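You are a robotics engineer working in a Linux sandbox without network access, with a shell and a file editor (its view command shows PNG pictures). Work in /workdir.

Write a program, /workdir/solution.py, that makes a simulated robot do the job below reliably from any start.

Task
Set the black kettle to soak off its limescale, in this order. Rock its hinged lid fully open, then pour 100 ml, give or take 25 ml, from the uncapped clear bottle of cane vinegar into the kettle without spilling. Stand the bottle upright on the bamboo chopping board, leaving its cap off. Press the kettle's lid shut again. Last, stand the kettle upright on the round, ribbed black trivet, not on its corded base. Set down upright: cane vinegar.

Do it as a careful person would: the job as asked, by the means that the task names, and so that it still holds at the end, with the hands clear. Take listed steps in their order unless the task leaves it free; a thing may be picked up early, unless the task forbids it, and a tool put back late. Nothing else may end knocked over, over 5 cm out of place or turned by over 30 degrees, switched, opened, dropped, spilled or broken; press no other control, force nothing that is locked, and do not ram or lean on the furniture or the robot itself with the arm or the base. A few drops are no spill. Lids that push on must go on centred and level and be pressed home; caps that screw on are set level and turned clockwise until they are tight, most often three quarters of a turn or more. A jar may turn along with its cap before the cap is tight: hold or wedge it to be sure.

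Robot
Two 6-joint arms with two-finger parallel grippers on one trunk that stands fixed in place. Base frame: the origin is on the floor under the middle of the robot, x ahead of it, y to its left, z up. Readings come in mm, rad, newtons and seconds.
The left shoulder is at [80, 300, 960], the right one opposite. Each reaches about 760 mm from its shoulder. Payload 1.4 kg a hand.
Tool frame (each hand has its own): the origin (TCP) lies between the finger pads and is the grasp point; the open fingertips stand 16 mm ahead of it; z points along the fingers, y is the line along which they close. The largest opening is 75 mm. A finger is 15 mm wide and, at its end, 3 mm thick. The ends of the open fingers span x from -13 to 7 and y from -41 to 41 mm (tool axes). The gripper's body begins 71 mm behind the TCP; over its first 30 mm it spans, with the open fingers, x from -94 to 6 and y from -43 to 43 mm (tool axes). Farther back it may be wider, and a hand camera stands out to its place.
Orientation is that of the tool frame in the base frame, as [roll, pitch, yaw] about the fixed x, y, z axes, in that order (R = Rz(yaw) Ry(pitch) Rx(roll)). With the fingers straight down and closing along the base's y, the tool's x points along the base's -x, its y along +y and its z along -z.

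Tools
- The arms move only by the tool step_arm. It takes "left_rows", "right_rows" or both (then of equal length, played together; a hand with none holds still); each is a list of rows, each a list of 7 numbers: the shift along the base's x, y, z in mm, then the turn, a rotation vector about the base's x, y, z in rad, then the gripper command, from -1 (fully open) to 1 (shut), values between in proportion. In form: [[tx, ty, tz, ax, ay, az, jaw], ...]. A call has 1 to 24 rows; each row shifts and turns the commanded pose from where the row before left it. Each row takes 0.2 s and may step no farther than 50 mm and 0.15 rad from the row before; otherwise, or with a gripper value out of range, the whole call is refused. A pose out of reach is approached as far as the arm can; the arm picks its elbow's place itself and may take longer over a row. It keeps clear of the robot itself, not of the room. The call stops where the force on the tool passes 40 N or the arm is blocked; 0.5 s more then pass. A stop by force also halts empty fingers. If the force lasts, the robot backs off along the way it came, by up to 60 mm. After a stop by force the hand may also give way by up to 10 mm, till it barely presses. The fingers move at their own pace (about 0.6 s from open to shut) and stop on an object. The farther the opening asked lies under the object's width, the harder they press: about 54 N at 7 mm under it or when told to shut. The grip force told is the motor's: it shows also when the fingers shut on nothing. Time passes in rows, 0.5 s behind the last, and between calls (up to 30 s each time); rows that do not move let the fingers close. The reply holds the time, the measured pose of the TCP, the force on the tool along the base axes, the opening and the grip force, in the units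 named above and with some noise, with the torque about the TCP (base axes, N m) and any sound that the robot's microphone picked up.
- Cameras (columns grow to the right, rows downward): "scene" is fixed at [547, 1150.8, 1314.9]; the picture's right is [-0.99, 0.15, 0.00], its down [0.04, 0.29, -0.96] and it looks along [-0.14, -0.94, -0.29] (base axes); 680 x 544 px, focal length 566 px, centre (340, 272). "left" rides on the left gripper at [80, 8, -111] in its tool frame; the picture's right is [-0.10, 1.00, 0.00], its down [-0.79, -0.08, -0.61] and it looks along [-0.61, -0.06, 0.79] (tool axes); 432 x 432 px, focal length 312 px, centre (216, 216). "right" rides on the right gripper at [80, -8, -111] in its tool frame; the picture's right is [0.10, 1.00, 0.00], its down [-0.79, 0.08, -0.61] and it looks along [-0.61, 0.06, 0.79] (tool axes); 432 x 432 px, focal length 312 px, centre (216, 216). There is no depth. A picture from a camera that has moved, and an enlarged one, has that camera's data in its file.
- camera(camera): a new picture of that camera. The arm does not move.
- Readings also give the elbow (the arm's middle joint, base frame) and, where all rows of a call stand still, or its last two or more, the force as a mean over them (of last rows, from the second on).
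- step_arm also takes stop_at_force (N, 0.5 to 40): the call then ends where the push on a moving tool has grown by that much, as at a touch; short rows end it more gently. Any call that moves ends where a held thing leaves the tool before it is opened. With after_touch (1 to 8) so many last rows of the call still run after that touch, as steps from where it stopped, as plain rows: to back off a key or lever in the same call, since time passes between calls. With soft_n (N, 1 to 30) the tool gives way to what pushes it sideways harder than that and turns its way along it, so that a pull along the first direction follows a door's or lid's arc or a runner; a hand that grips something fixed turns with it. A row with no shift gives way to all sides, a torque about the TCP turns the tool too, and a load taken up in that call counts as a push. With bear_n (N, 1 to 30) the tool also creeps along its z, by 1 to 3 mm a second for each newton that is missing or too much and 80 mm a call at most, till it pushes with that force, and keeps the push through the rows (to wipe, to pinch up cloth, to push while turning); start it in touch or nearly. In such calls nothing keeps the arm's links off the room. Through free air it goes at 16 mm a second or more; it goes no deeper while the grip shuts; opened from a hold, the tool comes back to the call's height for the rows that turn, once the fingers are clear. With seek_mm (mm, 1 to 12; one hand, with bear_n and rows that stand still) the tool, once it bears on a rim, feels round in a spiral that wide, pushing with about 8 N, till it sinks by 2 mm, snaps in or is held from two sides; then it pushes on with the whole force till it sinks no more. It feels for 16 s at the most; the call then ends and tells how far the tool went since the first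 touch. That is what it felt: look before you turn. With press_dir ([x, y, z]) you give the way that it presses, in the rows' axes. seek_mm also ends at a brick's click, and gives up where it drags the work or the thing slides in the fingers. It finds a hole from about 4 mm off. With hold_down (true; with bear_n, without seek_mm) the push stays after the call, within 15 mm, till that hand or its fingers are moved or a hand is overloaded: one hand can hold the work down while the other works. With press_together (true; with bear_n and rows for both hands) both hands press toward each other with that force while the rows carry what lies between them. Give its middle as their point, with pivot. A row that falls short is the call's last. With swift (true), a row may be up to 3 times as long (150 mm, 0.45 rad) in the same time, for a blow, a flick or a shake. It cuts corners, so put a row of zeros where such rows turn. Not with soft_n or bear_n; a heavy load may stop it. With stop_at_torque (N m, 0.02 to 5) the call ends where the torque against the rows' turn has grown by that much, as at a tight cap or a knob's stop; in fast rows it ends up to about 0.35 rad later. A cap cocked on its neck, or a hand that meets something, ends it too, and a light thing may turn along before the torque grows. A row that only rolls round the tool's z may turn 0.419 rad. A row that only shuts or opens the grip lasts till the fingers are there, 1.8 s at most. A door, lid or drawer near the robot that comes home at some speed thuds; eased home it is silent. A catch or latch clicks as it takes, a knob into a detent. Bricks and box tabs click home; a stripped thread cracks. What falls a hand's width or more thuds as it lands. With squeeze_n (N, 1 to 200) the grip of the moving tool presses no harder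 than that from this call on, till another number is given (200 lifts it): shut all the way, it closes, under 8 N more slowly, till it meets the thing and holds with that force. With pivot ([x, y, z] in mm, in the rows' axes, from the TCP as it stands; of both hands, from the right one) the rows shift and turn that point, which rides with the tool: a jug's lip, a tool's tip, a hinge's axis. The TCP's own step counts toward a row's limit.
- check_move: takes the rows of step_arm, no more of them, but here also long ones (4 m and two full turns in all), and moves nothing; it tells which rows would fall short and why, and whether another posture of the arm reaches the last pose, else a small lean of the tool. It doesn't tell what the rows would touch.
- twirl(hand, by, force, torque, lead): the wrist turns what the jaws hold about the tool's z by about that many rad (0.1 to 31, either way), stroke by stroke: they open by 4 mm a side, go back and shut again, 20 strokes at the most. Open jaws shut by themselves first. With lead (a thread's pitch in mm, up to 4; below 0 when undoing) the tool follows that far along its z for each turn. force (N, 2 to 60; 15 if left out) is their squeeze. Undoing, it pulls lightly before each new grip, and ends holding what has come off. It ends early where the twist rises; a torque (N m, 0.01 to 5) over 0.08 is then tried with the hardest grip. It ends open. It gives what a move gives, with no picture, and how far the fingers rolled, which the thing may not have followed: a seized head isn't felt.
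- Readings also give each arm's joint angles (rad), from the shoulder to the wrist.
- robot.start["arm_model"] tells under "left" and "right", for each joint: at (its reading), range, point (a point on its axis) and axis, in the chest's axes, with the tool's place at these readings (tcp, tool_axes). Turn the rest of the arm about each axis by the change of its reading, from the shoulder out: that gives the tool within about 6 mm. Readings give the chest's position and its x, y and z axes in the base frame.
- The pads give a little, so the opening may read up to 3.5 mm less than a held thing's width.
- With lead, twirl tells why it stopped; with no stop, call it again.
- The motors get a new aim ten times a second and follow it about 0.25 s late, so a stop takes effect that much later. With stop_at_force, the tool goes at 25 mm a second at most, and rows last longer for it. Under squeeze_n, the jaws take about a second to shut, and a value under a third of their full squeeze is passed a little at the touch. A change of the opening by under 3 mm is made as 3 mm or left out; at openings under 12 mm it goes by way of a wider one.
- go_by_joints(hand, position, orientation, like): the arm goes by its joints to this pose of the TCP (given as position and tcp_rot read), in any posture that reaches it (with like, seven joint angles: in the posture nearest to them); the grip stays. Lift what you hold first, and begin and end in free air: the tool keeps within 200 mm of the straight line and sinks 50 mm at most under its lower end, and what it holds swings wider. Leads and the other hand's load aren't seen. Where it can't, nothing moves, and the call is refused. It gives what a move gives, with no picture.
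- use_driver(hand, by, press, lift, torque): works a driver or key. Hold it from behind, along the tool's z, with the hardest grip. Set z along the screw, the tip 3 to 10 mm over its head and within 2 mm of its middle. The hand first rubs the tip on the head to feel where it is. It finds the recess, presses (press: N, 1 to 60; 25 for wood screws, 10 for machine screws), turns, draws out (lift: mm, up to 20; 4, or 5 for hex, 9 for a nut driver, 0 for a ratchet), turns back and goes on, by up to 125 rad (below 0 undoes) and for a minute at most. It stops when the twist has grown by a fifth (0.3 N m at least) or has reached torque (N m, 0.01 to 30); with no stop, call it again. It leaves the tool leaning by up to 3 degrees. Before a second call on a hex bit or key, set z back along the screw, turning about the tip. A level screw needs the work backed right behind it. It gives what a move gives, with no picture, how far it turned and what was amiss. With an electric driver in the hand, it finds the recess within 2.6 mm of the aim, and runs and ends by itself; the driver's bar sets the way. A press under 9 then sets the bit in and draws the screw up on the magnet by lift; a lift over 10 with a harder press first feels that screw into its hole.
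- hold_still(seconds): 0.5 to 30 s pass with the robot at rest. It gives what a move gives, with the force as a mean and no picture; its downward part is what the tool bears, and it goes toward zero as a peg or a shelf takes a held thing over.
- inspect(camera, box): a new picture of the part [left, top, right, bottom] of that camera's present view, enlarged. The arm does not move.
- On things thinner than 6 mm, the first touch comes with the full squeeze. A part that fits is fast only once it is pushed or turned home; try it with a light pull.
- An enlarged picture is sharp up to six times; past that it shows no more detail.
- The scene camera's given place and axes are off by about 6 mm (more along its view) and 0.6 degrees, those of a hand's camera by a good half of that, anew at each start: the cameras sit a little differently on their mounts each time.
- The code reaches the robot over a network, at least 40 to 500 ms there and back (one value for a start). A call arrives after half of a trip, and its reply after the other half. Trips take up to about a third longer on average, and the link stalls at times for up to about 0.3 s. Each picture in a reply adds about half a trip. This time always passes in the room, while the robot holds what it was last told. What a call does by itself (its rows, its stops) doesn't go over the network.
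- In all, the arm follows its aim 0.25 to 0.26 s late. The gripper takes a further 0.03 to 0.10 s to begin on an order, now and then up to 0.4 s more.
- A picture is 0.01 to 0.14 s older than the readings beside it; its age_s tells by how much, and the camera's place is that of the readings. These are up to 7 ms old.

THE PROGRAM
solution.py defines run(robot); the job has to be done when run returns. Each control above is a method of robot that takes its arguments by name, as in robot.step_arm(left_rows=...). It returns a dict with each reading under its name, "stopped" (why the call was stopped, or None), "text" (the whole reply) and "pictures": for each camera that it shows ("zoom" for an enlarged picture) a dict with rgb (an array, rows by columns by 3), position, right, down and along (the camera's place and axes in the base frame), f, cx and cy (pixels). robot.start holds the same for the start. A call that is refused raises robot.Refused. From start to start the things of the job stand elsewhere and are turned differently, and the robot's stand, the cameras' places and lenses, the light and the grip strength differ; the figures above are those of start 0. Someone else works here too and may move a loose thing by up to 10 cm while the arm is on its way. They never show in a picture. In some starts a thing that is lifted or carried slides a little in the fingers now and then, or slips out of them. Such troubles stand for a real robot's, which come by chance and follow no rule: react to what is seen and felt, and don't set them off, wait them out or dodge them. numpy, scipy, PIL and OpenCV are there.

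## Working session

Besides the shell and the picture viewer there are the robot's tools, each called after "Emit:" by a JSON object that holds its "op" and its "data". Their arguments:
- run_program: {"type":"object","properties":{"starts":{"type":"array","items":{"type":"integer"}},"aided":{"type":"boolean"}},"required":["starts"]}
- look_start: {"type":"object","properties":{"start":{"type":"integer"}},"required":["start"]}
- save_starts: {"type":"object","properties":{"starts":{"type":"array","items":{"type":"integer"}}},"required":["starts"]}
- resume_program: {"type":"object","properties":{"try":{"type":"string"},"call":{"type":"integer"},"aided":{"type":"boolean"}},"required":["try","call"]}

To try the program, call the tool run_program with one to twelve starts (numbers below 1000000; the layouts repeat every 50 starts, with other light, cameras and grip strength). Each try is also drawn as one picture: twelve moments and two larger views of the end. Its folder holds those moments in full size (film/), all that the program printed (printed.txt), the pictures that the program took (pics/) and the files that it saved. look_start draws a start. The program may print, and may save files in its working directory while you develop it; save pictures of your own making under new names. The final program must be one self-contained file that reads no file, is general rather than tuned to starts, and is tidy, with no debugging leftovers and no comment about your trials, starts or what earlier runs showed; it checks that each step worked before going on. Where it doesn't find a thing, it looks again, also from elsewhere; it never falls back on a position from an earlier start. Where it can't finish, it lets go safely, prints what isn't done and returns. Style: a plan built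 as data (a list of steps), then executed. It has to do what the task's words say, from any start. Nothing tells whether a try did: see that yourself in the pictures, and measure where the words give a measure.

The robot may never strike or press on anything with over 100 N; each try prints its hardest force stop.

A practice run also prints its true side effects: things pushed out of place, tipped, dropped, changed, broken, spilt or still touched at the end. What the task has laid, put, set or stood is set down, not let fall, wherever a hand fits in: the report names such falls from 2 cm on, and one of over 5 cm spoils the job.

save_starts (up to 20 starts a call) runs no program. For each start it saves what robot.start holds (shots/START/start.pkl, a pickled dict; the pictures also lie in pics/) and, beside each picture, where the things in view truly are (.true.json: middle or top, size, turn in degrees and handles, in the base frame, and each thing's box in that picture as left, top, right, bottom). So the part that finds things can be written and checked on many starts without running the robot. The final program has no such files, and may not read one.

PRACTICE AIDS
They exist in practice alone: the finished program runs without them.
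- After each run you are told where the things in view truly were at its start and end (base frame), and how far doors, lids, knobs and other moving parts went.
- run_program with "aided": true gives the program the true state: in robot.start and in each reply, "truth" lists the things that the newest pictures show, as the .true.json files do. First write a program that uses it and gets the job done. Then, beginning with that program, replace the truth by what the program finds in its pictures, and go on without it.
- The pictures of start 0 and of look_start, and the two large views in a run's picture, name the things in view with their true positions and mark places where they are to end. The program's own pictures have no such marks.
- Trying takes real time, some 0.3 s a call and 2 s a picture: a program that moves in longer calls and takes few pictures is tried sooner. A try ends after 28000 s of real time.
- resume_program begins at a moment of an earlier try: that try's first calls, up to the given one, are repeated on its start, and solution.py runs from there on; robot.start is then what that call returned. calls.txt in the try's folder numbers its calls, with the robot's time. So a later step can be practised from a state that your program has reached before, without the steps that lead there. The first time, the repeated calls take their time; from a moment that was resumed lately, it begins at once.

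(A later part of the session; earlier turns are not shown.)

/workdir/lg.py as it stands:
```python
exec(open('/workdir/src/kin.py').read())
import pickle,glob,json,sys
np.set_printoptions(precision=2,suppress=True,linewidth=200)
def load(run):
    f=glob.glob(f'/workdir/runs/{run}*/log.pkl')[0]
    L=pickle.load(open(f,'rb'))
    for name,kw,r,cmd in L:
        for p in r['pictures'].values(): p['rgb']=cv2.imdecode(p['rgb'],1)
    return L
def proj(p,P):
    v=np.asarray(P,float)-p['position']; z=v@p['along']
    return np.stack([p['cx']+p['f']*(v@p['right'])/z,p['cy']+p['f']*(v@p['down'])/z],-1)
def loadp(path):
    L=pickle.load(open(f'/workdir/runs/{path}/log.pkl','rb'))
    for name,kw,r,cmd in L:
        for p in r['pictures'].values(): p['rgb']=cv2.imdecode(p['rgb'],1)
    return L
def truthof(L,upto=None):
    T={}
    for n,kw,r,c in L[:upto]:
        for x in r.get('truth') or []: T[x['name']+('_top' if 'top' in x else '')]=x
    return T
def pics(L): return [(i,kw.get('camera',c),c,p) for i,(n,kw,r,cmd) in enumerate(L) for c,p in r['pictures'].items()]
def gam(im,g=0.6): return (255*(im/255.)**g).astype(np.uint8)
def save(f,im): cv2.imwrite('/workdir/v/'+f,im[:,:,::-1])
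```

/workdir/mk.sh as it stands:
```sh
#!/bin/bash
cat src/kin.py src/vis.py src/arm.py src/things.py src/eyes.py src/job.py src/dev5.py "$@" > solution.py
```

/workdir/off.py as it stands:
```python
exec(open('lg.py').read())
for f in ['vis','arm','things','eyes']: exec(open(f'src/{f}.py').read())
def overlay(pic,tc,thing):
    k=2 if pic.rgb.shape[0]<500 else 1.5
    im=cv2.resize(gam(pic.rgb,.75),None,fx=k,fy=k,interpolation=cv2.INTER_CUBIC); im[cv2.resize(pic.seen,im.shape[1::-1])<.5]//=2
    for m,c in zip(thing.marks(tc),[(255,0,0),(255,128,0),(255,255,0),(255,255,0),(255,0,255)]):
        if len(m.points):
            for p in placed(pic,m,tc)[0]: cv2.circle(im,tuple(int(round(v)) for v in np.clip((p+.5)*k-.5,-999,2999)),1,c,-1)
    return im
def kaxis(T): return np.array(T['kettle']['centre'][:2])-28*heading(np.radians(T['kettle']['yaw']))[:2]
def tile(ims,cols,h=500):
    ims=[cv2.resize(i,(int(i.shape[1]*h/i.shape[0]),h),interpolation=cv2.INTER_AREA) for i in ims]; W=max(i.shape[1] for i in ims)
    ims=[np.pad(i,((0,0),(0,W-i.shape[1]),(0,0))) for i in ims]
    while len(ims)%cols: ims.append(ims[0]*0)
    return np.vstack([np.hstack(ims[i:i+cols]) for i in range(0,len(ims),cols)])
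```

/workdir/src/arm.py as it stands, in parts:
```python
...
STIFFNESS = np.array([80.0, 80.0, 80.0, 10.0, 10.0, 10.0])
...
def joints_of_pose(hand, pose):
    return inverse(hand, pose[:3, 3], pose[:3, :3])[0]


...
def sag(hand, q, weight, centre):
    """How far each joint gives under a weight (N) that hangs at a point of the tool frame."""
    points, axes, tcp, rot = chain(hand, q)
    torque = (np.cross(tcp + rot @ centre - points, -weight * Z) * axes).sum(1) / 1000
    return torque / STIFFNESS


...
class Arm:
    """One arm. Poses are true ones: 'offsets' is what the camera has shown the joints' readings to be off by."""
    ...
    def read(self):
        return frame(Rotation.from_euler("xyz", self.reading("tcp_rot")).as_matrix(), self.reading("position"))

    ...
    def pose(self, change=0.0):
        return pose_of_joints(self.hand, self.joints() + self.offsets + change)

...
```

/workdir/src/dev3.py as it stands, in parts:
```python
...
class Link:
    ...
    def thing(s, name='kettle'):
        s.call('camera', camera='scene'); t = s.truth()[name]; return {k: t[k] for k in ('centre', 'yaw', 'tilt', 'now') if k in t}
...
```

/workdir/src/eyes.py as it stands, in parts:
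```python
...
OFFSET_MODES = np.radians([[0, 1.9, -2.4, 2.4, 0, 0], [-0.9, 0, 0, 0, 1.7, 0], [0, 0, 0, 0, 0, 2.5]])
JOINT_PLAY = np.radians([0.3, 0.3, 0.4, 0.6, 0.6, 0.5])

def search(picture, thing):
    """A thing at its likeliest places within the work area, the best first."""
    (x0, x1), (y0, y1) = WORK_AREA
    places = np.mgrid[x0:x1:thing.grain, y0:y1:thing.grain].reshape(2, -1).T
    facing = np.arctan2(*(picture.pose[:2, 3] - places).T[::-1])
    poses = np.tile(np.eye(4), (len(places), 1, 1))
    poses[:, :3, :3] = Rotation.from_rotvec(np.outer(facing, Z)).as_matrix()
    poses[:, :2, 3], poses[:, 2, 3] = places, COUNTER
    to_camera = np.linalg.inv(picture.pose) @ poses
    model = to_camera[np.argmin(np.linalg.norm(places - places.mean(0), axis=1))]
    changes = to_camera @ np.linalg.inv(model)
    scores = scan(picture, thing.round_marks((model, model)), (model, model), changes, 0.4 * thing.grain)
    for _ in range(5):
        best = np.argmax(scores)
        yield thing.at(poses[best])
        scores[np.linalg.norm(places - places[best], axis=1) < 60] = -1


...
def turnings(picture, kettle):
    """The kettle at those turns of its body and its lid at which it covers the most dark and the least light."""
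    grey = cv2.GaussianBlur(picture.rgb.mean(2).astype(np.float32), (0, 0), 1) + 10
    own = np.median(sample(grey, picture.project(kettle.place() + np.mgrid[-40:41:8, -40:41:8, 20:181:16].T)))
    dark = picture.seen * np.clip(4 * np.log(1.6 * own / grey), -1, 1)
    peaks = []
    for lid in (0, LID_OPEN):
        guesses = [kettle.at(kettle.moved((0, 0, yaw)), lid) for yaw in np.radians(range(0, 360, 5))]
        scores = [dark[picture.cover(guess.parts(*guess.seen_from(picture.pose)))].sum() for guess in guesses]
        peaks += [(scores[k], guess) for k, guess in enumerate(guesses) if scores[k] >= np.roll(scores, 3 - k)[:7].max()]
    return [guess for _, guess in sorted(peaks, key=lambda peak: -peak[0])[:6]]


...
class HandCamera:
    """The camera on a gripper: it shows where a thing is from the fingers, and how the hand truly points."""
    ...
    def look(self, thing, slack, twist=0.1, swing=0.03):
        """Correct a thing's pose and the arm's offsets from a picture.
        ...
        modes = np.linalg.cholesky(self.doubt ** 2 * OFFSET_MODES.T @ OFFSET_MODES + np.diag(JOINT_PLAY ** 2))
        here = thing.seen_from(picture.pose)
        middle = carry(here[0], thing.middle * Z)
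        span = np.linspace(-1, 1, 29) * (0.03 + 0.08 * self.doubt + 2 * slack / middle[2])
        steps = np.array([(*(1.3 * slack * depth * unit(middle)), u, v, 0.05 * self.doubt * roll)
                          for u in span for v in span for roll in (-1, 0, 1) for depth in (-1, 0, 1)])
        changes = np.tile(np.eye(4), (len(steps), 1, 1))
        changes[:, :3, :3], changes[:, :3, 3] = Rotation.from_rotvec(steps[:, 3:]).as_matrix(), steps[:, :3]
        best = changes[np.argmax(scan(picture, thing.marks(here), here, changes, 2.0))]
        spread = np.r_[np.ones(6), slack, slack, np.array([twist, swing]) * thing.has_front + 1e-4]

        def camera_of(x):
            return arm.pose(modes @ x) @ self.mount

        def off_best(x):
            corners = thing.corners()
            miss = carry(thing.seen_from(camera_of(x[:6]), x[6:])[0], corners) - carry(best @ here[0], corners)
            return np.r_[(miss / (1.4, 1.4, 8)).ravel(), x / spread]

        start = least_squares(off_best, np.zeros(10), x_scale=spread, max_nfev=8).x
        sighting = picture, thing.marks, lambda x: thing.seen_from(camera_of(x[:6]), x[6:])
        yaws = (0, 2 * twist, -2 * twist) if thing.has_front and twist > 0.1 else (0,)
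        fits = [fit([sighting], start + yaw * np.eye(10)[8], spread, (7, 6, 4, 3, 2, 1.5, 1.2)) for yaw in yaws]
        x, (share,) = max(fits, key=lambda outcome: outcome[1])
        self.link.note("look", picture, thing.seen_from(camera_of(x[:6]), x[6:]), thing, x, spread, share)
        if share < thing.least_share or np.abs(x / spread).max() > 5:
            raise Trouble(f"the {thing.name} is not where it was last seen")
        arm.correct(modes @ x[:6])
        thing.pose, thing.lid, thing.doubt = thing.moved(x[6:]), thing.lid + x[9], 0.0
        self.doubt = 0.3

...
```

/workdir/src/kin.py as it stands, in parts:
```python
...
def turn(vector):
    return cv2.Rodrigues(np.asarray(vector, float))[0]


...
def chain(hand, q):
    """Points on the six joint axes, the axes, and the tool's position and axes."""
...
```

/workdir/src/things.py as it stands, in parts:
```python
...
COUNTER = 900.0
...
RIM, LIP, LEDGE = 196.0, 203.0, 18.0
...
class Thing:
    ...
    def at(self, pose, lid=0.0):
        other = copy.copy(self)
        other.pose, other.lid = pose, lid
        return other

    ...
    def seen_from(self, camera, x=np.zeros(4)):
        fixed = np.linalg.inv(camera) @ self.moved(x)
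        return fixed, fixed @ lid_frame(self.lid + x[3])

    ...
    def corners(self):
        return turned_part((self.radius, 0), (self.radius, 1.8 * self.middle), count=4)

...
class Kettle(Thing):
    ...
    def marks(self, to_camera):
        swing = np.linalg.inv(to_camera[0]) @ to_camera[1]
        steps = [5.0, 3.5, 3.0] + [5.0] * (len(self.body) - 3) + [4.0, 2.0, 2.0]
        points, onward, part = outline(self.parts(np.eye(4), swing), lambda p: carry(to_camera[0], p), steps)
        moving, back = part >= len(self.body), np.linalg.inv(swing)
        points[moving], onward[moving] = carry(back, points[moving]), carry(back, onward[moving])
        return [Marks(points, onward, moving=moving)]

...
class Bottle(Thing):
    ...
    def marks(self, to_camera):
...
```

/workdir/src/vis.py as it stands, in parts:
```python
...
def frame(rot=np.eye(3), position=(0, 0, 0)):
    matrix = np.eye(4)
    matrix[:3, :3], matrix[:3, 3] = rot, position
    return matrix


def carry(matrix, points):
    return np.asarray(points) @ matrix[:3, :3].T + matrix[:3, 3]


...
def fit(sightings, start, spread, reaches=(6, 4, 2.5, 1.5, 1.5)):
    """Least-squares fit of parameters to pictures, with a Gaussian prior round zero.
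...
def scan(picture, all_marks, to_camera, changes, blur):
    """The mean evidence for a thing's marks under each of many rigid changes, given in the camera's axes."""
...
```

```bash
cd /workdir && cat mont.py lv2.py; python3 mont.py v/a.png 3 560 1 runs/029_start2/o180_bottle.jpg runs/029_start2/o189_bottle.jpg runs/029_start2/o198_bottle.jpg; sed -n '/MARK.*bottle_to_trivet/,/MARK.*pour/p' runs/029_start3/notes.txt | head -60
```

```text
import sys,numpy as np,cv2
# mont.py out cols size gamma files...
out,cols,size,g=sys.argv[1],int(sys.argv[2]),int(sys.argv[3]),float(sys.argv[4]); ims=[]
for f in sys.argv[5:]:
    im=cv2.imread(f); s=size/im.shape[0]; im=cv2.resize(im,None,fx=s,fy=s,interpolation=cv2.INTER_AREA if s<1 else cv2.INTER_CUBIC)
    im=(255*(im/255.)**g).astype(np.uint8); cv2.putText(im,f.split('/')[-1][:-4],(3,14),0,0.5,(0,255,255),1); ims.append(im)
W=max(i.shape[1] for i in ims); H=max(i.shape[0] for i in ims)
ims=[np.pad(i,((0,H-i.shape[0]),(0,W-i.shape[1]),(0,0))) for i in ims]
while len(ims)%cols: ims.append(ims[0]*0)
cv2.imwrite(out,np.vstack([np.hstack(ims[i:i+cols]) for i in range(0,len(ims),cols)]))
src=open('lev.py').read().split("if __name__")[0]; exec(src)
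GAP=120.
def best(run):
    L=loadp(run); notes=open(f'runs/{run}/notes.txt').read().split('\n')
    tips=[int(l.split()[1]) for l in notes if l.startswith('   poured')]; w=[l.split() for l in notes if l.startswith('   poured')][-1]
    C=[[],[]]
    for i,(n,kw,r,c) in enumerate(L):
        b=[x for x in r.get('truth') or [] if x['name']=='cane vinegar bottle']
        if not b or not r['pictures'] or b[0]['tilt']>3 or i==0: continue
        b=b[0]; p=list(r['pictures'].values())[0]; c=np.array(b['centre'],float); d=p['position']-c
        res=p['f']/np.linalg.norm(d); u=proj(p,c-35*Z)/p['rgb'].shape[1::-1]
        if res<.9 or u.min()<.12 or u.max()>.88: continue
        off=abs(np.degrees(wrap(np.arctan2(d[1],d[0])-np.radians(b['yaw']+GAP))))
        C[i>tips[0]-14].append((max(off,25)-3*min(res,2.5),off,i,p,c)) if (i<tips[0]-20 or i>tips[-1]) else 0
    ims=[]
    for k in (0,1):
        _,off,i,p,c=min(C[k],key=lambda t:t[0]); im,sh=ruler(p,c-101.5*Z)
        cv2.putText(im,f'{run[4:]} c{i} {float(w[2+k]):.0f}ml',(40,20),0,.6,(0,255,0),2); ims.append(im); print(run,i,round(off),end='; ')
    return ims
save('a.png',tile(sum([best(r) for r in sys.argv[1:]],[]),6,600))
MARK 104 t 167.3 bottle_to_trivet
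   look 106 kettle share 0.74 x [-0.4  0.1  0.2  0.2  0.4  0.5 -0.2  0.9  0.   0.1] err [-1.  9.] tilt 0 yaw -1 lid 82/82.0
   look 109 bottle share 0.49 x [ 0.1  0.2  0.4  0.3 -0.3 -0.3  0.2  0.3 -0.   0. ] err [-1.  6.] tilt 0
   look 111 bottle share 0.69 x [ 0.1  0.2 -0.1  0.2  0.3  0.5  0.3 -0.2 -0.   0. ] err [1. 5.] tilt 0
   look 116 bottle share 0.68 x [ 0.  -0.1  0.  -0.1  0.   0.   0.1  0.1 -0.   0. ] err [1. 5.] tilt 0
   pinch 119 t 187.0 p [ 448.  101. 1006.] off [ 0.5 -0.   0.7] [-0.2  0.  -0.1] lag 4 gap 55.8 ofs [-0.5  1.  -0.9  1.7  1.5  1.7]
   seat 123 share 0.65 [ 1.2 -0.2 -0.6] [-0.1 -0.   0.2]
  !! 126 stopped in row 6 (right hand): the held thing left the tool; the commanded pose is now the measured one
TROUBLE 126 ['pour', 'weigh_bottle', 'weigh', 'send'] the right arm stopped: stopped in row 6 (right hand): the held thing left the tool; the commanded pose is now the measured one
   survey 136 kettle 0.62 [ 474. -100.  900.] err [-11.  16.] tilt 0 yaw 2 lid 82/82.0
   survey 136 bottle 0.74 [456. 114. 918.] err [-6. 13.] tilt 0
   survey 136 trivet 0.64 [439. 101. 900.] err [-7. 12.] tilt 0
   look 138 trivet share 0.83 x [ 0.3 -0.3 -0.2 -0.3 -0.3 -0.4  0.3 -0.4 -0.   0. ] err [-2.  7.] tilt 0
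   front 140 [-0.41 82.12  0.78]
   look 141 kettle share 0.75 x [ 0.4 -0.1  0.1  0.  -0.2 -0.4  0.9 -0.8  0.   0. ] err [-1.  6.] tilt 0 yaw 1 lid 82/82.0
   look 144 bottle share 0.55 x [ 0.2  0.2  0.4  0.1 -0.  -0.2  0.2 -0.6 -0.   0. ] err [-4.  6.] tilt 0
   look 146 bottle share 0.70 x [ 0.   0.1 -0.1  0.2  0.5  1.1  0.5 -0.1 -0.   0. ] err [-1.  5.] tilt 0
   look 151 bottle share 0.69 x [-0.1 -0.1 -0.1 -0.  -0.  -0.  -0.   0.1 -0.   0. ] err [-1.  6.] tilt 0
   pinch 154 t 234.5 p [ 464.  108. 1005.] off [ 0.9 -0.2 -0.1] [-0.6  0.3 -0. ] lag 4 gap 56.4 ofs [-0.2  0.9 -0.8  1.6  1.2  1.8]
   seat 158 share 0.66 [-0.2  0.3 -0.9] [-0.1 -0.3  0.4]
   weigh 169 2.376 sd 0.043 joints [2.37 2.42 2.35] band 1.24
   seat 170 share 0.60 [ 0.8  0.3 -0.6] [-0.   0.   0.1]
   unmoved 173 kettle ('0.79', array([ 2., -2., -0.]))
   tip 87.1 at 87.72 176 t 282.7 p [ 446.   20. 1155.] off [-2.3 -0.7  4.8] [ 0.7 -0.5  0.1] lag 22 gap 55.6 ofs [-0.2  0.9 -0.8  1.6  1.2  1.8]
     true tilt 88 err [ 3.  3. -1.]
   weigh 190 1.806 sd 0.093 joints [1.71 1.97 1.78] band 1.16
   poured 190 219.35 160.59 87.72 2.23
   seat 191 share 0.59 [ 2.3  0.2 -0.1] [-0.  -1.5  0. ]
   unmoved 193 kettle ('0.73', array([ 2., -2., -0.]))
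   tip 89.8 at 90.02 197 t 333.3 p [ 448.   17. 1161.] off [-1.4 -1.9  5.6] [ 0.1 -0.1  0. ] lag 15 gap 55.6 ofs [-0.2  0.9 -0.8  1.6  1.2  1.8]
     true tilt 90 err [ 0.  5. -2.]
   weigh 211 1.501 sd 0.128 joints [1.21 2.19 1.32] band 1.14
   poured 211 219.35 129.18 90.02 2.84
   seat 212 share 0.63 [-0.   0.2 -0.1] [-0.  -0.1  0. ]
   sink 216 6:4.0(17) 2:3.2(14) -2:4.8(9) -6:0.9(8) -10:0.1(8)
   down 220 t 371.6 p [ 466.  111. 1016.] off [ 4.1  3.6 18.2] [ 2.1 -1.9 -0.1] lag 3 gap 55.6 ofs [-0.2  0.9 -0.8  1.6  1.2  1.8]
      err [ 5. 12.] tilt 5 foot 926
   look 224 bottle share 0.70 x [-0.   0.1 -0.   0.2  0.   0.1  0.1  0.1 -0.   0. ] err [-1.  6.] tilt 0
MARK 226 t 383.5 pour
```

View /workdir/v/a.png

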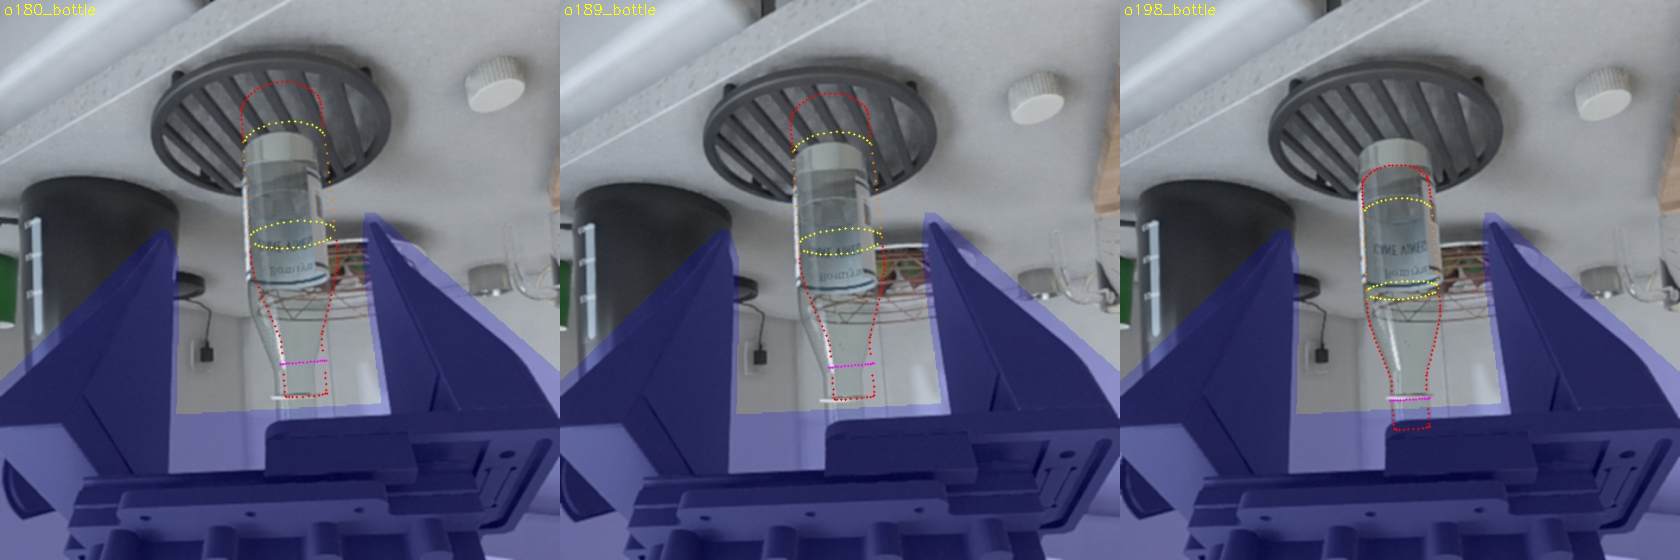

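```bash
cd /workdir && for s in 10 8; do sed -n '/MARK.*bottle_to_trivet/,/MARK.*pour/p' runs/029_start$s/notes.txt | grep -vE 'look|survey' | cut -c1-170; done; python3 lv2.py 029_start2 029_start3 029_start6 029_start8 029_start9 029_start10
```

```text
MARK 90 t 146.0 bottle_to_trivet
   pinch 105 t 164.6 p [ 476.   21. 1006.] off [1.2 0.6 0.5] [0.  0.  0.1] lag 4 gap 56.2 ofs [-0.5 -0.6  0.2 -0.3  1.7  0.7]
   seat 109 share 0.74 [-0.4  0.3 -2. ] [-0.1  0.7  0.2]
   weigh 120 2.822 sd 0.099 joints [2.96 3.06 2.59] band 1.15
   seat 121 share 0.73 [ 0.1  0.2 -0. ] [-0.   0.1  0.1]
   unmoved 123 kettle ('0.65', array([1., 1., 0.]))
   tip 84.6 at 84.79 126 t 210.0 p [ 493.  -53. 1155.] off [-1.7 -0.7  6.5] [ 0.1 -0.4 -0.1] lag 28 gap 56.2 ofs [-0.5 -0.6  0.2 -0.3  1.7  0.7]
     true tilt 85 err [ 8. -2. -2.]
   weigh 140 2.360 sd 0.045 joints [2.41 2.58 2.2 ] band 1.11
   poured 140 264.44 216.75 84.79 2.33
   seat 141 share 0.67 [15.5  0.1  3.2] [-0.  -3.   0.2]
TROUBLE 141 ['pour', 'tip', 'choose'] the right arm has no clear way
   sink 145 6:3.6(12) 2:3.5(8) -2:2.6(6) -6:2.4(3) -10:-0.3(4)
   down 149 t 246.0 p [ 476.   23. 1024.] off [ 1.3  1.7 13.6] [ 0.9 -1.2  0. ] lag 11 gap 55.8 ofs [-0.5 -0.6  0.2 -0.3  1.7  0.7]
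      err [14.  3.] tilt 5 foot 922
   front 164 [-1.42 81.35  0.81]
   pinch 179 t 283.2 p [ 479.   26. 1004.] off [-0.1 -0.4 -1.3] [-0.3  0.2  0.3] lag 4 gap 55.8 ofs [-0.4 -0.4  0.  -0.2  1.6  0.7]
   seat 183 share 0.72 [-2.1  0.  -1. ] [-0.1  0.5  0.2]
   weigh 194 2.332 sd 0.111 joints [2.26 2.79 2.11] band 1.08
   seat 195 share 0.72 [ 0.1 -0.1  0.1] [-0.1  0.2  0.3]
   unmoved 197 kettle ('0.67', array([ 1., -1.,  0.]))
   tip 87.5 at 87.52 201 t 330.3 p [ 488.  -54. 1155.] off [-1.4 -1.6  4.6] [-0.  -0.3 -0.2] lag 23 gap 55.8 ofs [-0.4 -0.4  0.  -0.2  1.6  0.7]
     true tilt 88 err [ 9.  0. -3.]
   weigh 215 1.925 sd 0.105 joints [1.74 2.57 1.68] band 1.16
   poured 215 264.44 171.94 87.52 2.65
   seat 216 share 0.72 [ 0.  -0.1  0. ] [-0.1  0.   0.2]
   sink 220 6:4.7(9) 2:1.8(7) -2:0.1(7)
   down 222 t 365.1 p [ 482.   29. 1010.] off [2.3 1.5 9.1] [ 1.  -1.3 -0.1] lag 7 gap 55.8 ofs [-0.4 -0.4  0.  -0.2  1.6  0.7]
      err [10.  1.] tilt 3 foot 925
MARK 228 t 376.6 pour
MARK 103 t 182.7 bottle_to_trivet
   pinch 118 t 202.8 p [ 584.  -54. 1006.] off [0.8 0.8 0.3] [-0.2 -0.2 -0.1] lag 3 gap 56.4 ofs [ 0.3 -0.1  0.2 -0.2 -0.8 -1.4]
   seat 122 share 0.62 [-0.6 -0.3 -1.4] [-0.1  0.4  0.3]
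   weigh 133 2.324 sd 0.083 joints [2.62 2.15 2.18] band 0.98
   seat 134 share 0.56 [ 1.5 -0.3 -0.3] [ 0.  -0.7 -0. ]
   unmoved 136 kettle ('0.49', array([-2., -1., -0.]))
   tip 87.6 at 87.97 140 t 252.4 p [ 581. -128. 1158.] off [-0.3 -0.1  6.9] [-0.  -0.8 -0.1] lag 21 gap 55.8 ofs [ 0.3 -0.1  0.2 -0.2 -0.8 -1.4]
     true tilt 88 err [ 2. -2. -0.]
   weigh 154 1.824 sd 0.197 joints [2.41 0.91 1.87] band 1.12
   poured 154 208.93 157.42 87.97 2.31
   seat 155 share 0.58 [ 8.9 -0.2  2.3] [ 0.1 -0.5 -0.3]
TROUBLE 155 ['pour', 'tip', 'choose'] the right arm has no clear way
   sink 160 6:4.5(7) 2:4.1(3) -2:0.7(2) -6:0.1(2)
   down 163 t 290.4 p [ 585.  -52. 1017.] off [-0.1  1.7  7.9] [ 0.6 -1.1  0.2] lag 5 gap 55.5 ofs [ 0.3 -0.1  0.2 -0.2 -0.8 -1.4]
      err [4. 3.] tilt 3 foot 920
   front 177 [ 2.08 82.    0.77]
   pinch 190 t 328.4 p [ 585.  -51. 1005.] off [ 0.3 -1.3 -0.7] [-0.3  0.3 -0.1] lag 5 gap 55.8 ofs [ 0.8 -0.1  0.2 -0.1 -0.2 -1.5]
   seat 194 share 0.52 [-2.1 -0.1 -0.2] [-0.2 -0.1  0.5]
   weigh 205 1.886 sd 0.058 joints [1.98 2.16 1.65] band 1.09
   seat 206 share 0.61 [ 0.  -0.1  0. ] [-0.2  0.1  0.5]
   unmoved 208 kettle ('0.55', array([-1., -1., -0.]))
   tip 90.5 at 90.81 212 t 378.3 p [ 576. -124. 1164.] off [-1.  -1.   6.8] [ 0.1 -1.  -0.2] lag 16 gap 55.8 ofs [ 0.8 -0.1  0.2 -0.1 -0.2 -1.5]
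     true tilt 92 err [ 1.  4. -0.]
   weigh 226 1.291 sd 0.158 joints [1.5  1.52 0.98] band 1.11
   poured 226 208.93 102.44 90.81 2.15
   seat 227 share 0.57 [ 7.7 -0.1  3.3] [ 0.  -0.  -0.1]
   sink 231 6:4.3(6) 2:3.4(3) -2:1.2(1) -6:-0.4(2)
   down 234 t 416.1 p [ 586.  -49. 1014.] off [1.6 0.9 7.8] [ 0.5 -1.4  0. ] lag 3 gap 55.8 ofs [ 0.8 -0.1  0.2 -0.1 -0.2 -1.5]
      err [1. 7.] tilt 2 foot 920
MARK 240 t 427.7 pour
029_start2 94 29; 029_start2 164 33; 029_start3 77 31; 029_start3 229 24; 029_start6 109 29; 029_start6 222 25; 029_start8 122 12; 029_start8 227 19; 029_start9 73 32; 029_start9 208 33; 029_start10 86 13; 029_start10 223 18; 
```

View /workdir/v/a.png

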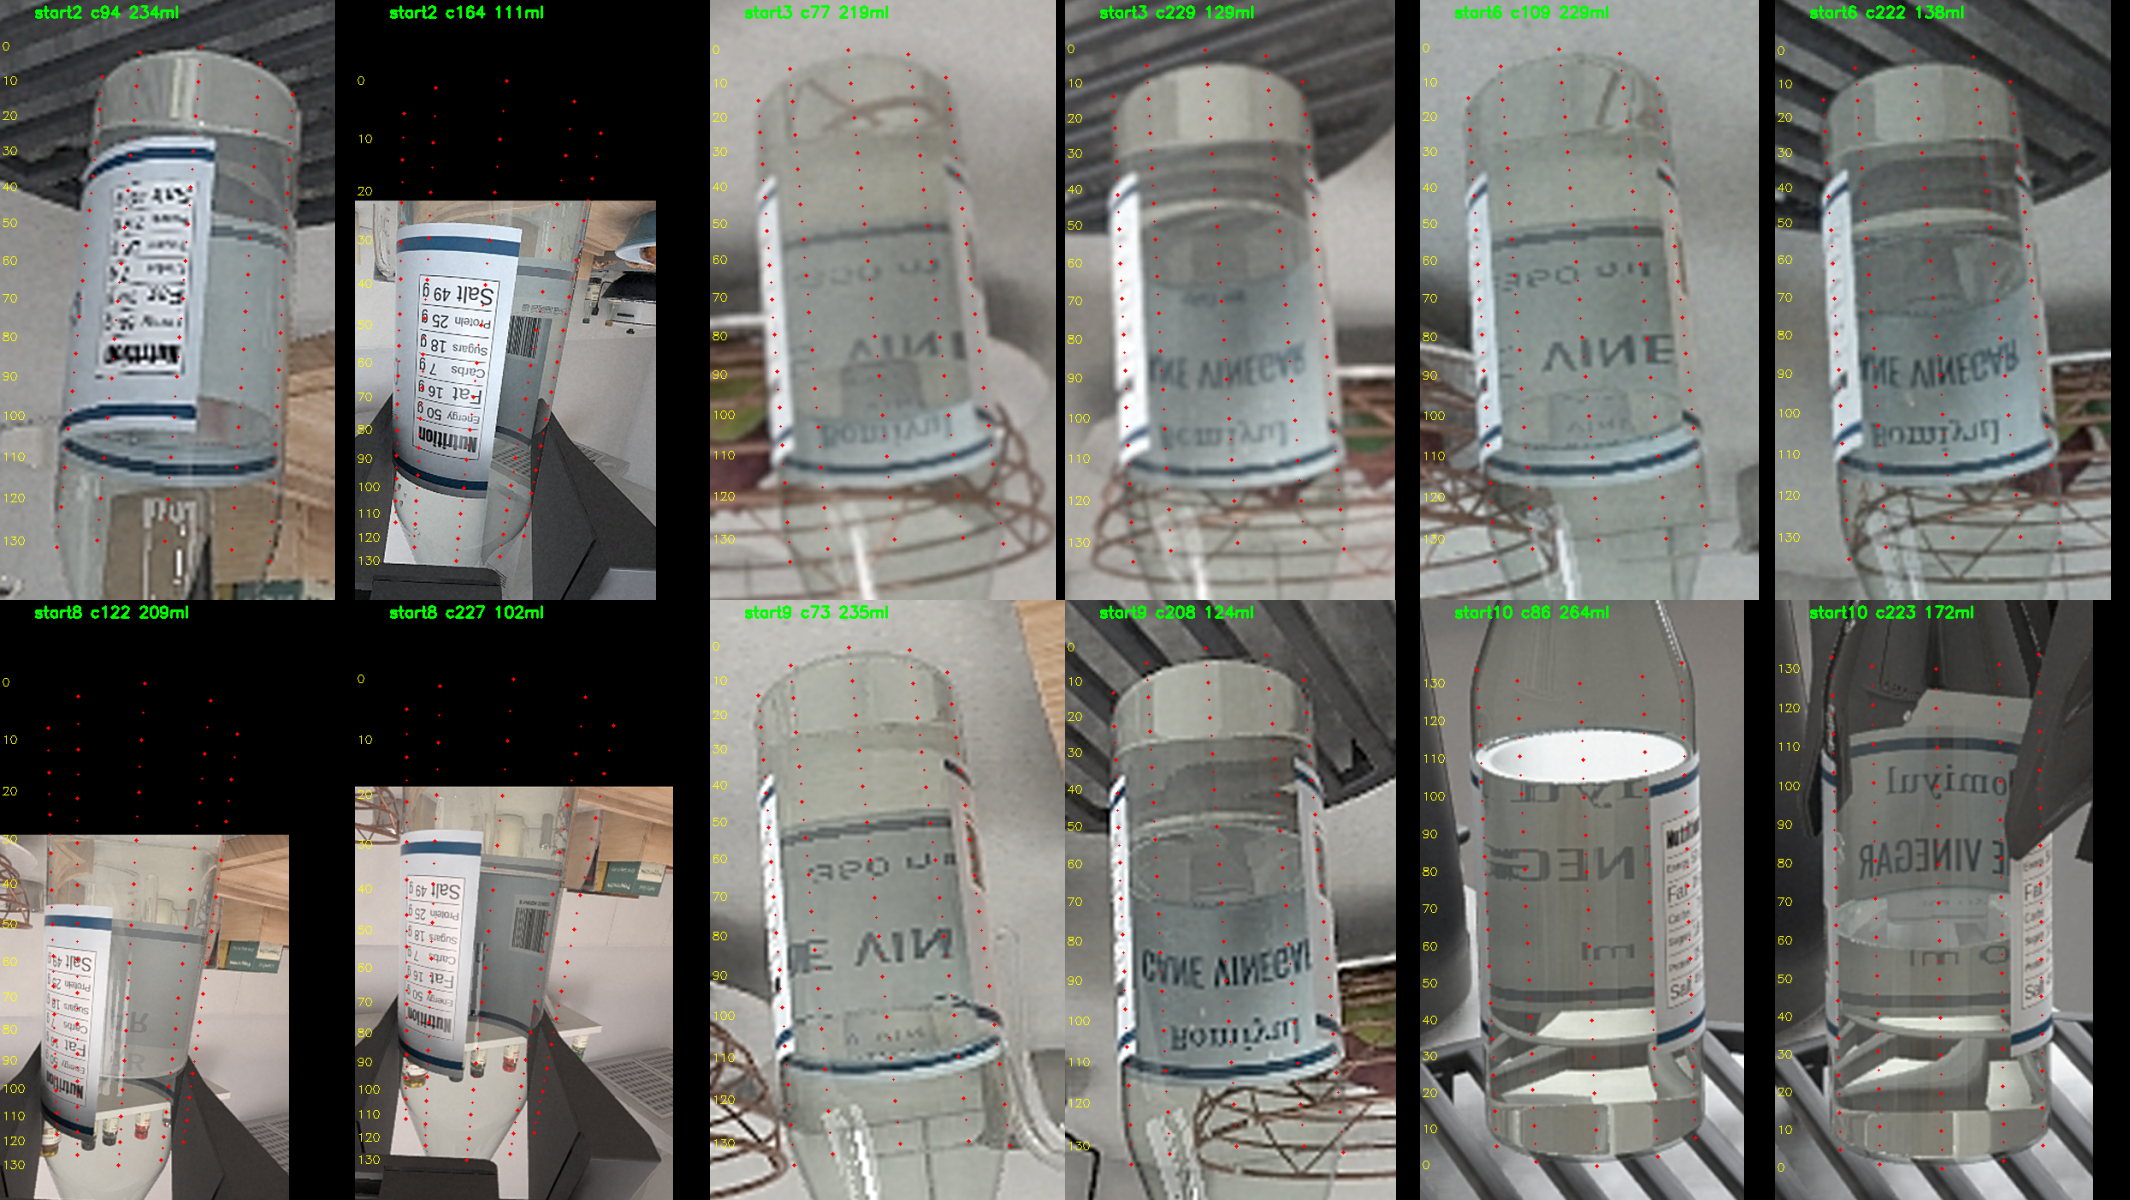

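```bash
cd /workdir && cat > w1.py <<'E'
exec(open('off.py').read())
import os
out={}
for run in sorted(os.listdir('runs')):
    if run[:3] not in ('026','027','028','029') or not os.path.exists(f'runs/{run}/log.pkl'): continue
    L=pickle.load(open(f'runs/{run}/log.pkl','rb')); W=[]
    for i,(n,kw,r,c) in enumerate(L):
        if n!='go_by_joints' or i+9>=len(L): continue
        order=joints_of_pose('right',frame(Rotation.from_euler('xyz',kw['orientation']).as_matrix(),kw['position']))
        if not all(L[i+k][0]=='step_arm' for k in range(1,10)): continue
        g=np.array([joints_of_pose('right',frame(Rotation.from_euler('xyz',L[i+k][2]['right_tcp_rot']).as_matrix(),L[i+k][2]['right_position']))-order for k in range(1,10)])
        F=np.array([L[i+k][2]['right_force'] for k in range(1,10)])
        W.append((i,g,sag('right',order,1.0,np.zeros(3)),F))
    out[run]=W
pickle.dump(out,open('weighs.pkl','wb'))
E
python3 w1.py; python3 - <<'E'
import pickle,numpy as np
np.set_printoptions(precision=2,suppress=True,linewidth=200)
D=pickle.load(open('/workdir/weighs.pkl','rb'))
for run in ['029_start2','029_start8']:
    for i,g,pn,F in D[run]:
        print(run,i,'pn mrad',pn[1:4]*1000)
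        print((g[:,1:4]/pn[1:4]).T)
E
```

```text
029_start2 49 pn mrad [ 6.74  5.82 21.63]
[[-1.23  1.99 -2.09  1.8  -1.3   2.24 -2.22  2.69 -0.48]
 [-1.37  1.92 -0.55  2.35 -1.23  1.39  1.14  1.12 -1.29]
 [-0.11  0.5  -0.3   0.63 -0.37  0.56 -0.72  0.49 -0.38]]
029_start2 112 pn mrad [ 6.82  5.95 22.54]
[[-0.2   4.87  2.04  4.73  1.16  4.01 -0.32  4.1   0.71]
 [ 2.24  4.43  2.2   2.57  2.12  5.35  3.57  5.05  1.62]
 [ 1.84  2.44  1.93  2.97  1.68  2.46  1.52  2.59  1.77]]
029_start2 133 pn mrad [ 6.82  5.96 22.59]
[[ 0.36  3.1   0.55  4.6   0.71  3.78  0.91  2.88 -0.15]
 [-1.17  5.2   1.09  3.05  1.35  5.2   2.99  6.44  3.14]
 [ 1.7   2.11  1.49  2.06  1.06  1.91  0.83  1.95  1.03]]
029_start2 154 pn mrad [ 6.81  5.94 22.45]
[[-0.18  2.88 -1.12  3.47 -1.23  2.9  -0.55  3.33  0.2 ]
 [-0.34  4.58  0.16  3.54  1.49  1.73  1.38  2.39 -0.37]
 [ 1.36  1.55  1.08  1.5   1.29  2.06  0.62  1.86  1.43]]
029_start8 62 pn mrad [ 6.94  5.81 21.44]
[[-1.06  1.8  -1.69  2.16 -1.89  1.67 -2.52  1.91 -1.21]
 [-2.03  1.79 -0.56  3.04 -0.95  1.88  0.4   2.86 -1.54]
 [-0.52 -0.14 -0.62  0.16 -0.68  0.39 -0.56  0.19 -0.13]]
029_start8 124 pn mrad [ 7.02  5.93 22.33]
[[ 1.1   4.28  1.62  4.25  0.46  4.16  1.29  4.23  0.43]
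 [-0.54  0.81  1.46  3.45  1.13  3.96  0.53  3.5   2.05]
 [ 1.8   2.78  1.55  2.48  1.65  2.47  1.55  2.57  1.73]]
029_start8 145 pn mrad [ 7.01  5.92 22.29]
[[ 0.2   3.99  0.61  3.82  0.74  4.39  0.64  4.09  0.81]
 [-0.44  2.81  0.06  3.78 -1.32  1.88  1.07  1.1  -2.26]
 [ 1.26  2.04  1.32  2.06  1.74  2.56  0.86  2.06  1.79]]
029_start8 196 pn mrad [ 7.    5.9  22.12]
[[-0.16  4.05  0.19  3.61 -0.31  3.81  0.61  3.74  0.02]
 [ 0.97  2.56  1.55  3.93  0.5   2.71  1.47  3.43  0.88]
 [ 1.33  2.11  0.92  1.97  1.37  2.09  1.13  2.15  1.07]]
029_start8 217 pn mrad [ 7.    5.9  22.14]
[[-0.72  3.94 -0.92  3.51 -0.07  2.71 -0.38  3.34 -0.22]
 [-0.37  1.06  1.07  3.45  1.03  3.38  0.22  2.68 -0.89]
 [ 0.95  1.45  0.54  1.41  0.37  1.13  0.51  1.44  0.75]]
```

```bash
cd /workdir && sed -i "s/F=np.array(\[L\[i+k\]\[2\]\['right_force'\] for/F=np.array([list(L[i+k][2]['right_force'])+list(L[i+k][2]['right_torque']) for/; s/W.append((i,g,sag('right',order,1.0,np.zeros(3)),F))/W.append((i,g,sag('right',order,1.0,np.zeros(3)),F,order))/" w1.py && python3 w1.py && cat > w2.py <<'E'
exec(open('off.py').read())
D=pickle.load(open('/workdir/weighs.pkl','rb'))
R=[];M=[]
for run,W in D.items():
    for i,g,pn,F,q in W:
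        pts,ax,tcp,rot=chain('right',q); J=np.c_[np.cross(ax,tcp-pts)/1000,ax]
        tau=F@J.T  # joint torques from the wrench
        a=g[:,1:4]/pn[1:4]; b=tau[:,1:4]/(pn*STIFFNESS)[1:4]
        v=np.c_[a,b,-F[:,2]][1:]
        R+= [v[0::2]-v[0::2].mean(0), v[1::2]-v[1::2].mean(0)]; M.append((run,i,v.mean(0)))
R=np.vstack(R); C=R.T@R/len(R)*4/3
print('sd',np.sqrt(np.diag(C))); print(C/np.sqrt(np.outer(np.diag(C),np.diag(C))))
for idx in ([0,1,2],[3,4,5],[0,1,2,3,4,5]):
    c=C[np.ix_(idx,idx)]; w=np.linalg.solve(c,np.ones(len(idx))); w/=w.sum(); print(idx,w,np.sqrt(w@c@w))
w=np.array([.32,.24,.43]); print('now',np.sqrt(w@C[:3,:3]@w))
for m in M[-30:]: print(*m)
E
python3 w2.py
```

```text
sd [0.37 0.68 0.2  0.7  1.24 1.43 0.92]
[[ 1.   -0.49  0.15  0.13  0.1   0.09  0.11]
 [-0.49  1.   -0.51  0.07  0.07  0.07  0.07]
 [ 0.15 -0.51  1.    0.16  0.21  0.22  0.18]
 [ 0.13  0.07  0.16  1.    0.78  0.71  0.91]
 [ 0.1   0.07  0.21  0.78  1.    0.99  0.96]
 [ 0.09  0.07  0.22  0.71  0.99  1.    0.93]
 [ 0.11  0.07  0.18  0.91  0.96  0.93  1.  ]]
[0, 1, 2] [0.21 0.18 0.61] 0.11893791358693308
[3, 4, 5] [ 1.55 -1.58  1.03] 0.6633498020708788
[0, 1, 2, 3, 4, 5] [ 0.21  0.18  0.63 -0.04  0.24 -0.21] 0.11261953305617767
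now 0.13403612034017223
029_start11 50 [0.28 0.05 0.13 0.61 0.89 0.95 0.74]
029_start11 107 [1.91 2.47 2.   2.73 2.76 2.76 2.75]
029_start11 129 [1.3  1.78 1.4  1.91 1.55 1.46 1.75]
029_start11 150 [1.23 1.31 1.19 1.4  1.39 1.46 1.34]
029_start12 65 [-0.09  0.27  0.08 -0.22 -0.58 -0.71 -0.34]
029_start12 125 [2.81 2.69 2.59 2.93 2.89 2.89 2.9 ]
029_start12 146 [1.98 2.36 1.96 2.12 1.56 1.39 1.88]
029_start12 167 [1.96 1.8  1.72 1.44 1.69 1.76 1.55]
029_start2 49 [0.33 0.61 0.05 0.78 0.93 1.05 0.79]
029_start2 112 [2.66 3.36 2.17 2.7  2.43 2.33 2.58]
029_start2 133 [2.05 3.56 1.55 2.44 2.45 2.42 2.48]
029_start2 154 [1.24 1.86 1.42 1.43 1.73 1.79 1.6 ]
029_start3 64 [ 0.28 -0.1   0.08  0.12 -0.04 -0.08  0.05]
029_start3 160 [2.35 2.36 2.24 2.79 2.38 2.27 2.59]
029_start3 181 [1.7  1.92 1.69 1.84 1.58 1.52 1.7 ]
029_start3 202 [1.21 2.15 1.26 1.29 1.11 1.1  1.16]
029_start6 96 [ 0.13  0.71 -0.01  0.36 -0.1  -0.24  0.18]
029_start6 155 [3.07 1.85 2.54 2.74 2.62 2.54 2.72]
029_start6 175 [2.14 2.04 1.88 2.1  1.87 1.8  2.  ]
029_start6 196 [1.98 1.87 1.35 1.9  1.52 1.4  1.74]
029_start8 62 [ 0.03  0.86 -0.17  0.1   0.2   0.25  0.12]
029_start8 124 [2.59 2.11 2.1  2.32 2.43 2.54 2.31]
029_start8 145 [2.39 0.89 1.8  2.01 1.93 1.88 1.99]
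029_start8 196 [1.96 2.13 1.6  2.23 2.02 1.94 2.14]
029_start8 217 [1.49 1.5  0.95 1.45 1.39 1.35 1.44]
029_start9 61 [0.12 0.71 0.   0.44 0.22 0.15 0.35]
029_start9 118 [2.77 2.62 2.43 2.77 2.51 2.44 2.65]
029_start9 140 [1.95 2.64 1.77 2.31 1.72 1.49 2.07]
029_start9 161 [1.61 2.71 1.36 1.82 1.95 1.99 1.88]
029_start9 182 [1.41 1.98 1.39 2.12 2.2  2.21 2.16]
```

```bash
cd /workdir && nproc && cat > c10.py <<'E'
# replay logged hand looks with perturbed priors
exec(open('off.py').read())
import os,multiprocessing as mp
class Job: pass
class FL:
    def note(s,tag,*a): s.last=a
    def call(s,*a,**k): return s.state
def cases(run):
    L=loadp(run); C=[]
    sts=[pickle.loads(c['state']) for n,kw,r,c in L if 'state' in c]
    for i,(n,kw,r,c) in enumerate(L):
        if 'fit' not in c: continue
        T=truthof(L,i+1); name,tc,_=c['fit']; hand=kw['camera']
        key={'bottle':'cane vinegar bottle'}.get(name,name)
        if key not in T: continue
        C.append(dict(run=run,i=i,name=name,tc=tc,hand=hand,r=r,T={k:T[k] for k in (key,'kettle lid') if k in T},key=key,mount=sts[-1]['eye'+hand]['mount'],ofs=sts[-1][hand]['offsets']))
    return C
def trial(a):
    c,seed=a; cv2.setNumThreads(1); rng=np.random.default_rng(seed+c['i'])
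    link=FL(); link.state=c['r']; arm=Arm(link,c['hand']); eye=HandCamera(link,arm); eye.mount=c['mount']; arm.offsets=c['ofs'].copy()
    t={'bottle':Bottle,'kettle':Kettle,'trivet':Trivet}[c['name']](); T=c['T'][c['key']]
    far=np.linalg.norm(carry(c['tc'][0],t.middle*Z))>270
    xy=kaxis(c['T']) if c['name']=='kettle' else T['centre'][:2]
    z=COUNTER+LEDGE*(c['name']!='trivet' and T['centre'][2]>1010)
    t.pose=frame(turn(Z*np.radians(T['yaw']+rng.normal(0,4 if far else 1))),(*(xy+rng.normal(0,8 if far else 3,2)),z)); t.lid=np.radians(c['T'].get('kettle lid',{}).get('now',0)) if c['name']=='kettle' else 0
    eye.doubt=1.0 if far and seed%2 else 0.3
    modes=np.linalg.cholesky(eye.doubt**2*OFFSET_MODES.T@OFFSET_MODES+np.diag(JOINT_PLAY**2)); arm.offsets+=modes@rng.normal(0,.9,6); arm.goal=arm.pose()
    try: eye.look(t,12.0 if far else 7.0,0.15 if far else .03); ok=True
    except Trouble: ok=False
    pic,tc,_,x,spread,share=link.last
    P=np.array([[0,0,.4*t.middle],[0,0,1.7*t.middle]])
    return c['run'],c['i'],c['name'],far,seed,ok,share,np.abs(x/spread).max(),carry(tc[0],P),carry(c['tc'][0],P)
if __name__=='__main__':
    which=sys.argv[1].split(','); runs=[r for r in sorted(os.listdir('runs')) if r[:3] in sys.argv[2].split(',')]
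    C=[c for r in runs for c in cases(r) if c['name'] in which and (len(sys.argv)<4 or np.linalg.norm(carry(c['tc'][0],100*Z))>250)]
    with mp.Pool() as p: R=p.map(trial,[(c,s) for c in C for s in range(4)],4)
    bad=rej=0
    for k in range(0,len(R),4):
        G=R[k:k+4]; ref=max(G,key=lambda g:g[6])[8]
        e=[np.abs((g[8]-ref)/(1,1,2)).max() for g in G]
        b=[g[5] and v>5 for g,v in zip(G,e)]; bad+=sum(b); rej+=sum(not g[5] for g in G)
        if any(b) or not all(g[5] for g in G): print(*G[0][:4],' '.join('%s%.2f/%.1f/%.0fmm'%('' if g[5] else 'X',g[6],g[7],v) for g,v in zip(G,e)))
    print(len(R),'trials; wrong',bad,'rejected',rej,'median share',np.median([g[6] for g in R]))
E
export OMP_NUM_THREADS=1 OPENBLAS_NUM_THREADS=1; time python3 c10.py bottle 028,029 far
```

```text
2multiprocessing.pool.RemoteTraceback: 
"""
Traceback (most recent call last):
  File "/workdir/c10.py", line 20, in trial
    link=FL(); link.state=c['r']; arm=Arm(link,c['hand']); eye=HandCamera(link,arm); eye.mount=c['mount']; arm.offsets=c['ofs'].copy()
                                      ~~~^^^^^^^^^^^^^^^^
  File "<string>", line 102, in __init__
  File "<string>", line 109, in read
  File "<string>", line 106, in reading
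KeyError: 'left_tcp_rot'
"""

The above exception was the direct cause of the following exception:

Traceback (most recent call last):
  File "/workdir/c10.py", line 36, in <module>
    with mp.Pool() as p: R=p.map(trial,[(c,s) for c in C for s in range(4)],4)
                           ~~~~~^^^^^^^^^^^^^^^^^^^^^^^^^^^^^^^^^^^^^^^^^^^^^^
KeyError: 'left_tcp_rot'

real	0m5.372s
user	0m5.087s
sys	0m0.271s
```

```bash
cd /workdir && python3 - <<'E'
s=open('c10.py').read()
s=s.replace("        if 'fit' not in c: continue\n","        if 'left_position' in r: last=r\n        if 'fit' not in c: continue\n        r={**last,**r}\n")
open('c10.py','w').write(s)
E
export OMP_NUM_THREADS=1 OPENBLAS_NUM_THREADS=1; time python3 c10.py bottle 028,029 far
```

```text
029_start2 180 bottle True 0.40/2.6/2mm 0.40/3.0/2mm X0.31/2.2/37mm 0.41/2.2/0mm
029_start2 189 bottle True 0.42/2.3/0mm X0.29/1.5/37mm X0.31/2.2/37mm X0.29/2.5/37mm
029_start2 198 bottle True X0.27/2.7/37mm 0.42/1.5/0mm 0.41/2.2/2mm 0.41/2.2/1mm
029_start6 140 bottle True X0.28/1.2/20mm 0.48/0.7/0mm X0.28/0.8/12mm 0.48/1.3/0mm
029_start6 222 bottle True 0.56/0.8/0mm 0.59/0.6/0mm 0.56/0.3/0mm X0.23/3.8/56mm
029_start9 208 bottle True 0.62/0.9/0mm 0.56/0.8/1mm 0.60/0.3/0mm 0.43/2.2/18mm
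180 trials; wrong 1 rejected 8 median share 0.6223260073260073
real	0m21.514s
user	0m36.375s
sys	0m0.311s
```

```bash
cd /workdir && python3 - <<'E'
s=open('src/eyes.py').read()
a=s.index("        best = changes[np.argmax(scan(picture, thing.marks(here), here, changes, 2.0))]\n        spread = np.r_[np.ones(6)")
b=s.index('        self.link.note("look"')
s=s[:a]+'''        scores = scan(picture, thing.marks(here), here, changes, 2.0)
        spread = np.r_[np.ones(6), slack, slack, np.array([twist, swing]) * thing.has_front + 1e-4]

        def to_camera(x):
            return thing.seen_from(arm.pose(modes @ x[:6]) @ self.mount, x[6:])

        def fit_from(peak, yaw):
            def misses(x):
                off = carry(to_camera(x)[0], thing.corners()) - carry(changes[peak] @ here[0], thing.corners())
                return np.r_[(off / (1.4, 1.4, 8)).ravel(), x / spread]

            start = least_squares(misses, np.zeros(10), x_scale=spread, max_nfev=8).x + yaw * np.eye(10)[8]
            return fit([(picture, thing.marks, to_camera)], start, spread, (7, 6, 4, 3, 2, 1.5, 1.2))

        best, *others = peaks(scores, steps / (12, 12, 12, 0.03, 0.03, 1), 1.0, 6)
        fits = [fit_from(best, yaw) for yaw in (0, 2 * twist, -2 * twist)[:3 if thing.has_front and twist > 0.1 else 1]]
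        if fits[0][1][0] < 0.66:
            fits += [fit_from(peak, 0) for peak in others]
        x, (share,) = max(fits, key=lambda outcome: outcome[1][0] - 0.004 * np.sum((outcome[0] / spread) ** 2))
'''+s[b:]
s=s.replace("thing.seen_from(camera_of(x[:6]), x[6:]), thing, x, spread, share)","to_camera(x), thing, x, spread, share)")
s=s.replace('''    for _ in range(5):
        best = np.argmax(scores)
        yield thing.at(poses[best])
        scores[np.linalg.norm(places - places[best], axis=1) < 60] = -1
''','''    return [thing.at(poses[peak]) for peak in peaks(scores, places, 60.0, 5)]
''')
s=s.replace('''def search(picture, thing):''','''def peaks(scores, places, spacing, count):
    """The numbers of the highest scores whose places lie some way apart, the best first."""
    scores, found = scores.copy(), []
    for _ in range(count):
        found.append(np.argmax(scores))
        scores[np.linalg.norm(places - places[found[-1]], axis=1) < spacing] = -np.inf
    return found


def search(picture, thing):''')
s=s.replace('''    peaks = []
    for lid in''','''    tops = []
    for lid in''').replace("        peaks += [(scores[k], guess)","        tops += [(scores[k], guess)").replace("sorted(peaks, key=lambda peak: -peak[0])","sorted(tops, key=lambda top: -top[0])")
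open('src/eyes.py','w').write(s)
E
export OMP_NUM_THREADS=1 OPENBLAS_NUM_THREADS=1; time python3 c10.py bottle 028,029 far
```

```text
029_start2 180 bottle True 0.57/1.2/0mm 0.40/3.0/18mm 0.57/1.2/1mm 0.41/2.2/18mm
029_start2 198 bottle True 0.57/1.0/0mm 0.42/1.5/19mm 0.57/1.2/0mm 0.55/1.1/1mm
029_start6 140 bottle True 0.44/1.1/5mm 0.49/0.7/0mm 0.37/3.0/14mm 0.48/1.3/0mm
029_start8 243 bottle True 0.48/0.8/3mm 0.40/1.2/17mm 0.48/1.0/3mm 0.57/0.6/0mm
180 trials; wrong 6 rejected 0 median share 0.6225396825396825
real	0m40.753s
user	1m14.224s
sys	0m0.296s
```

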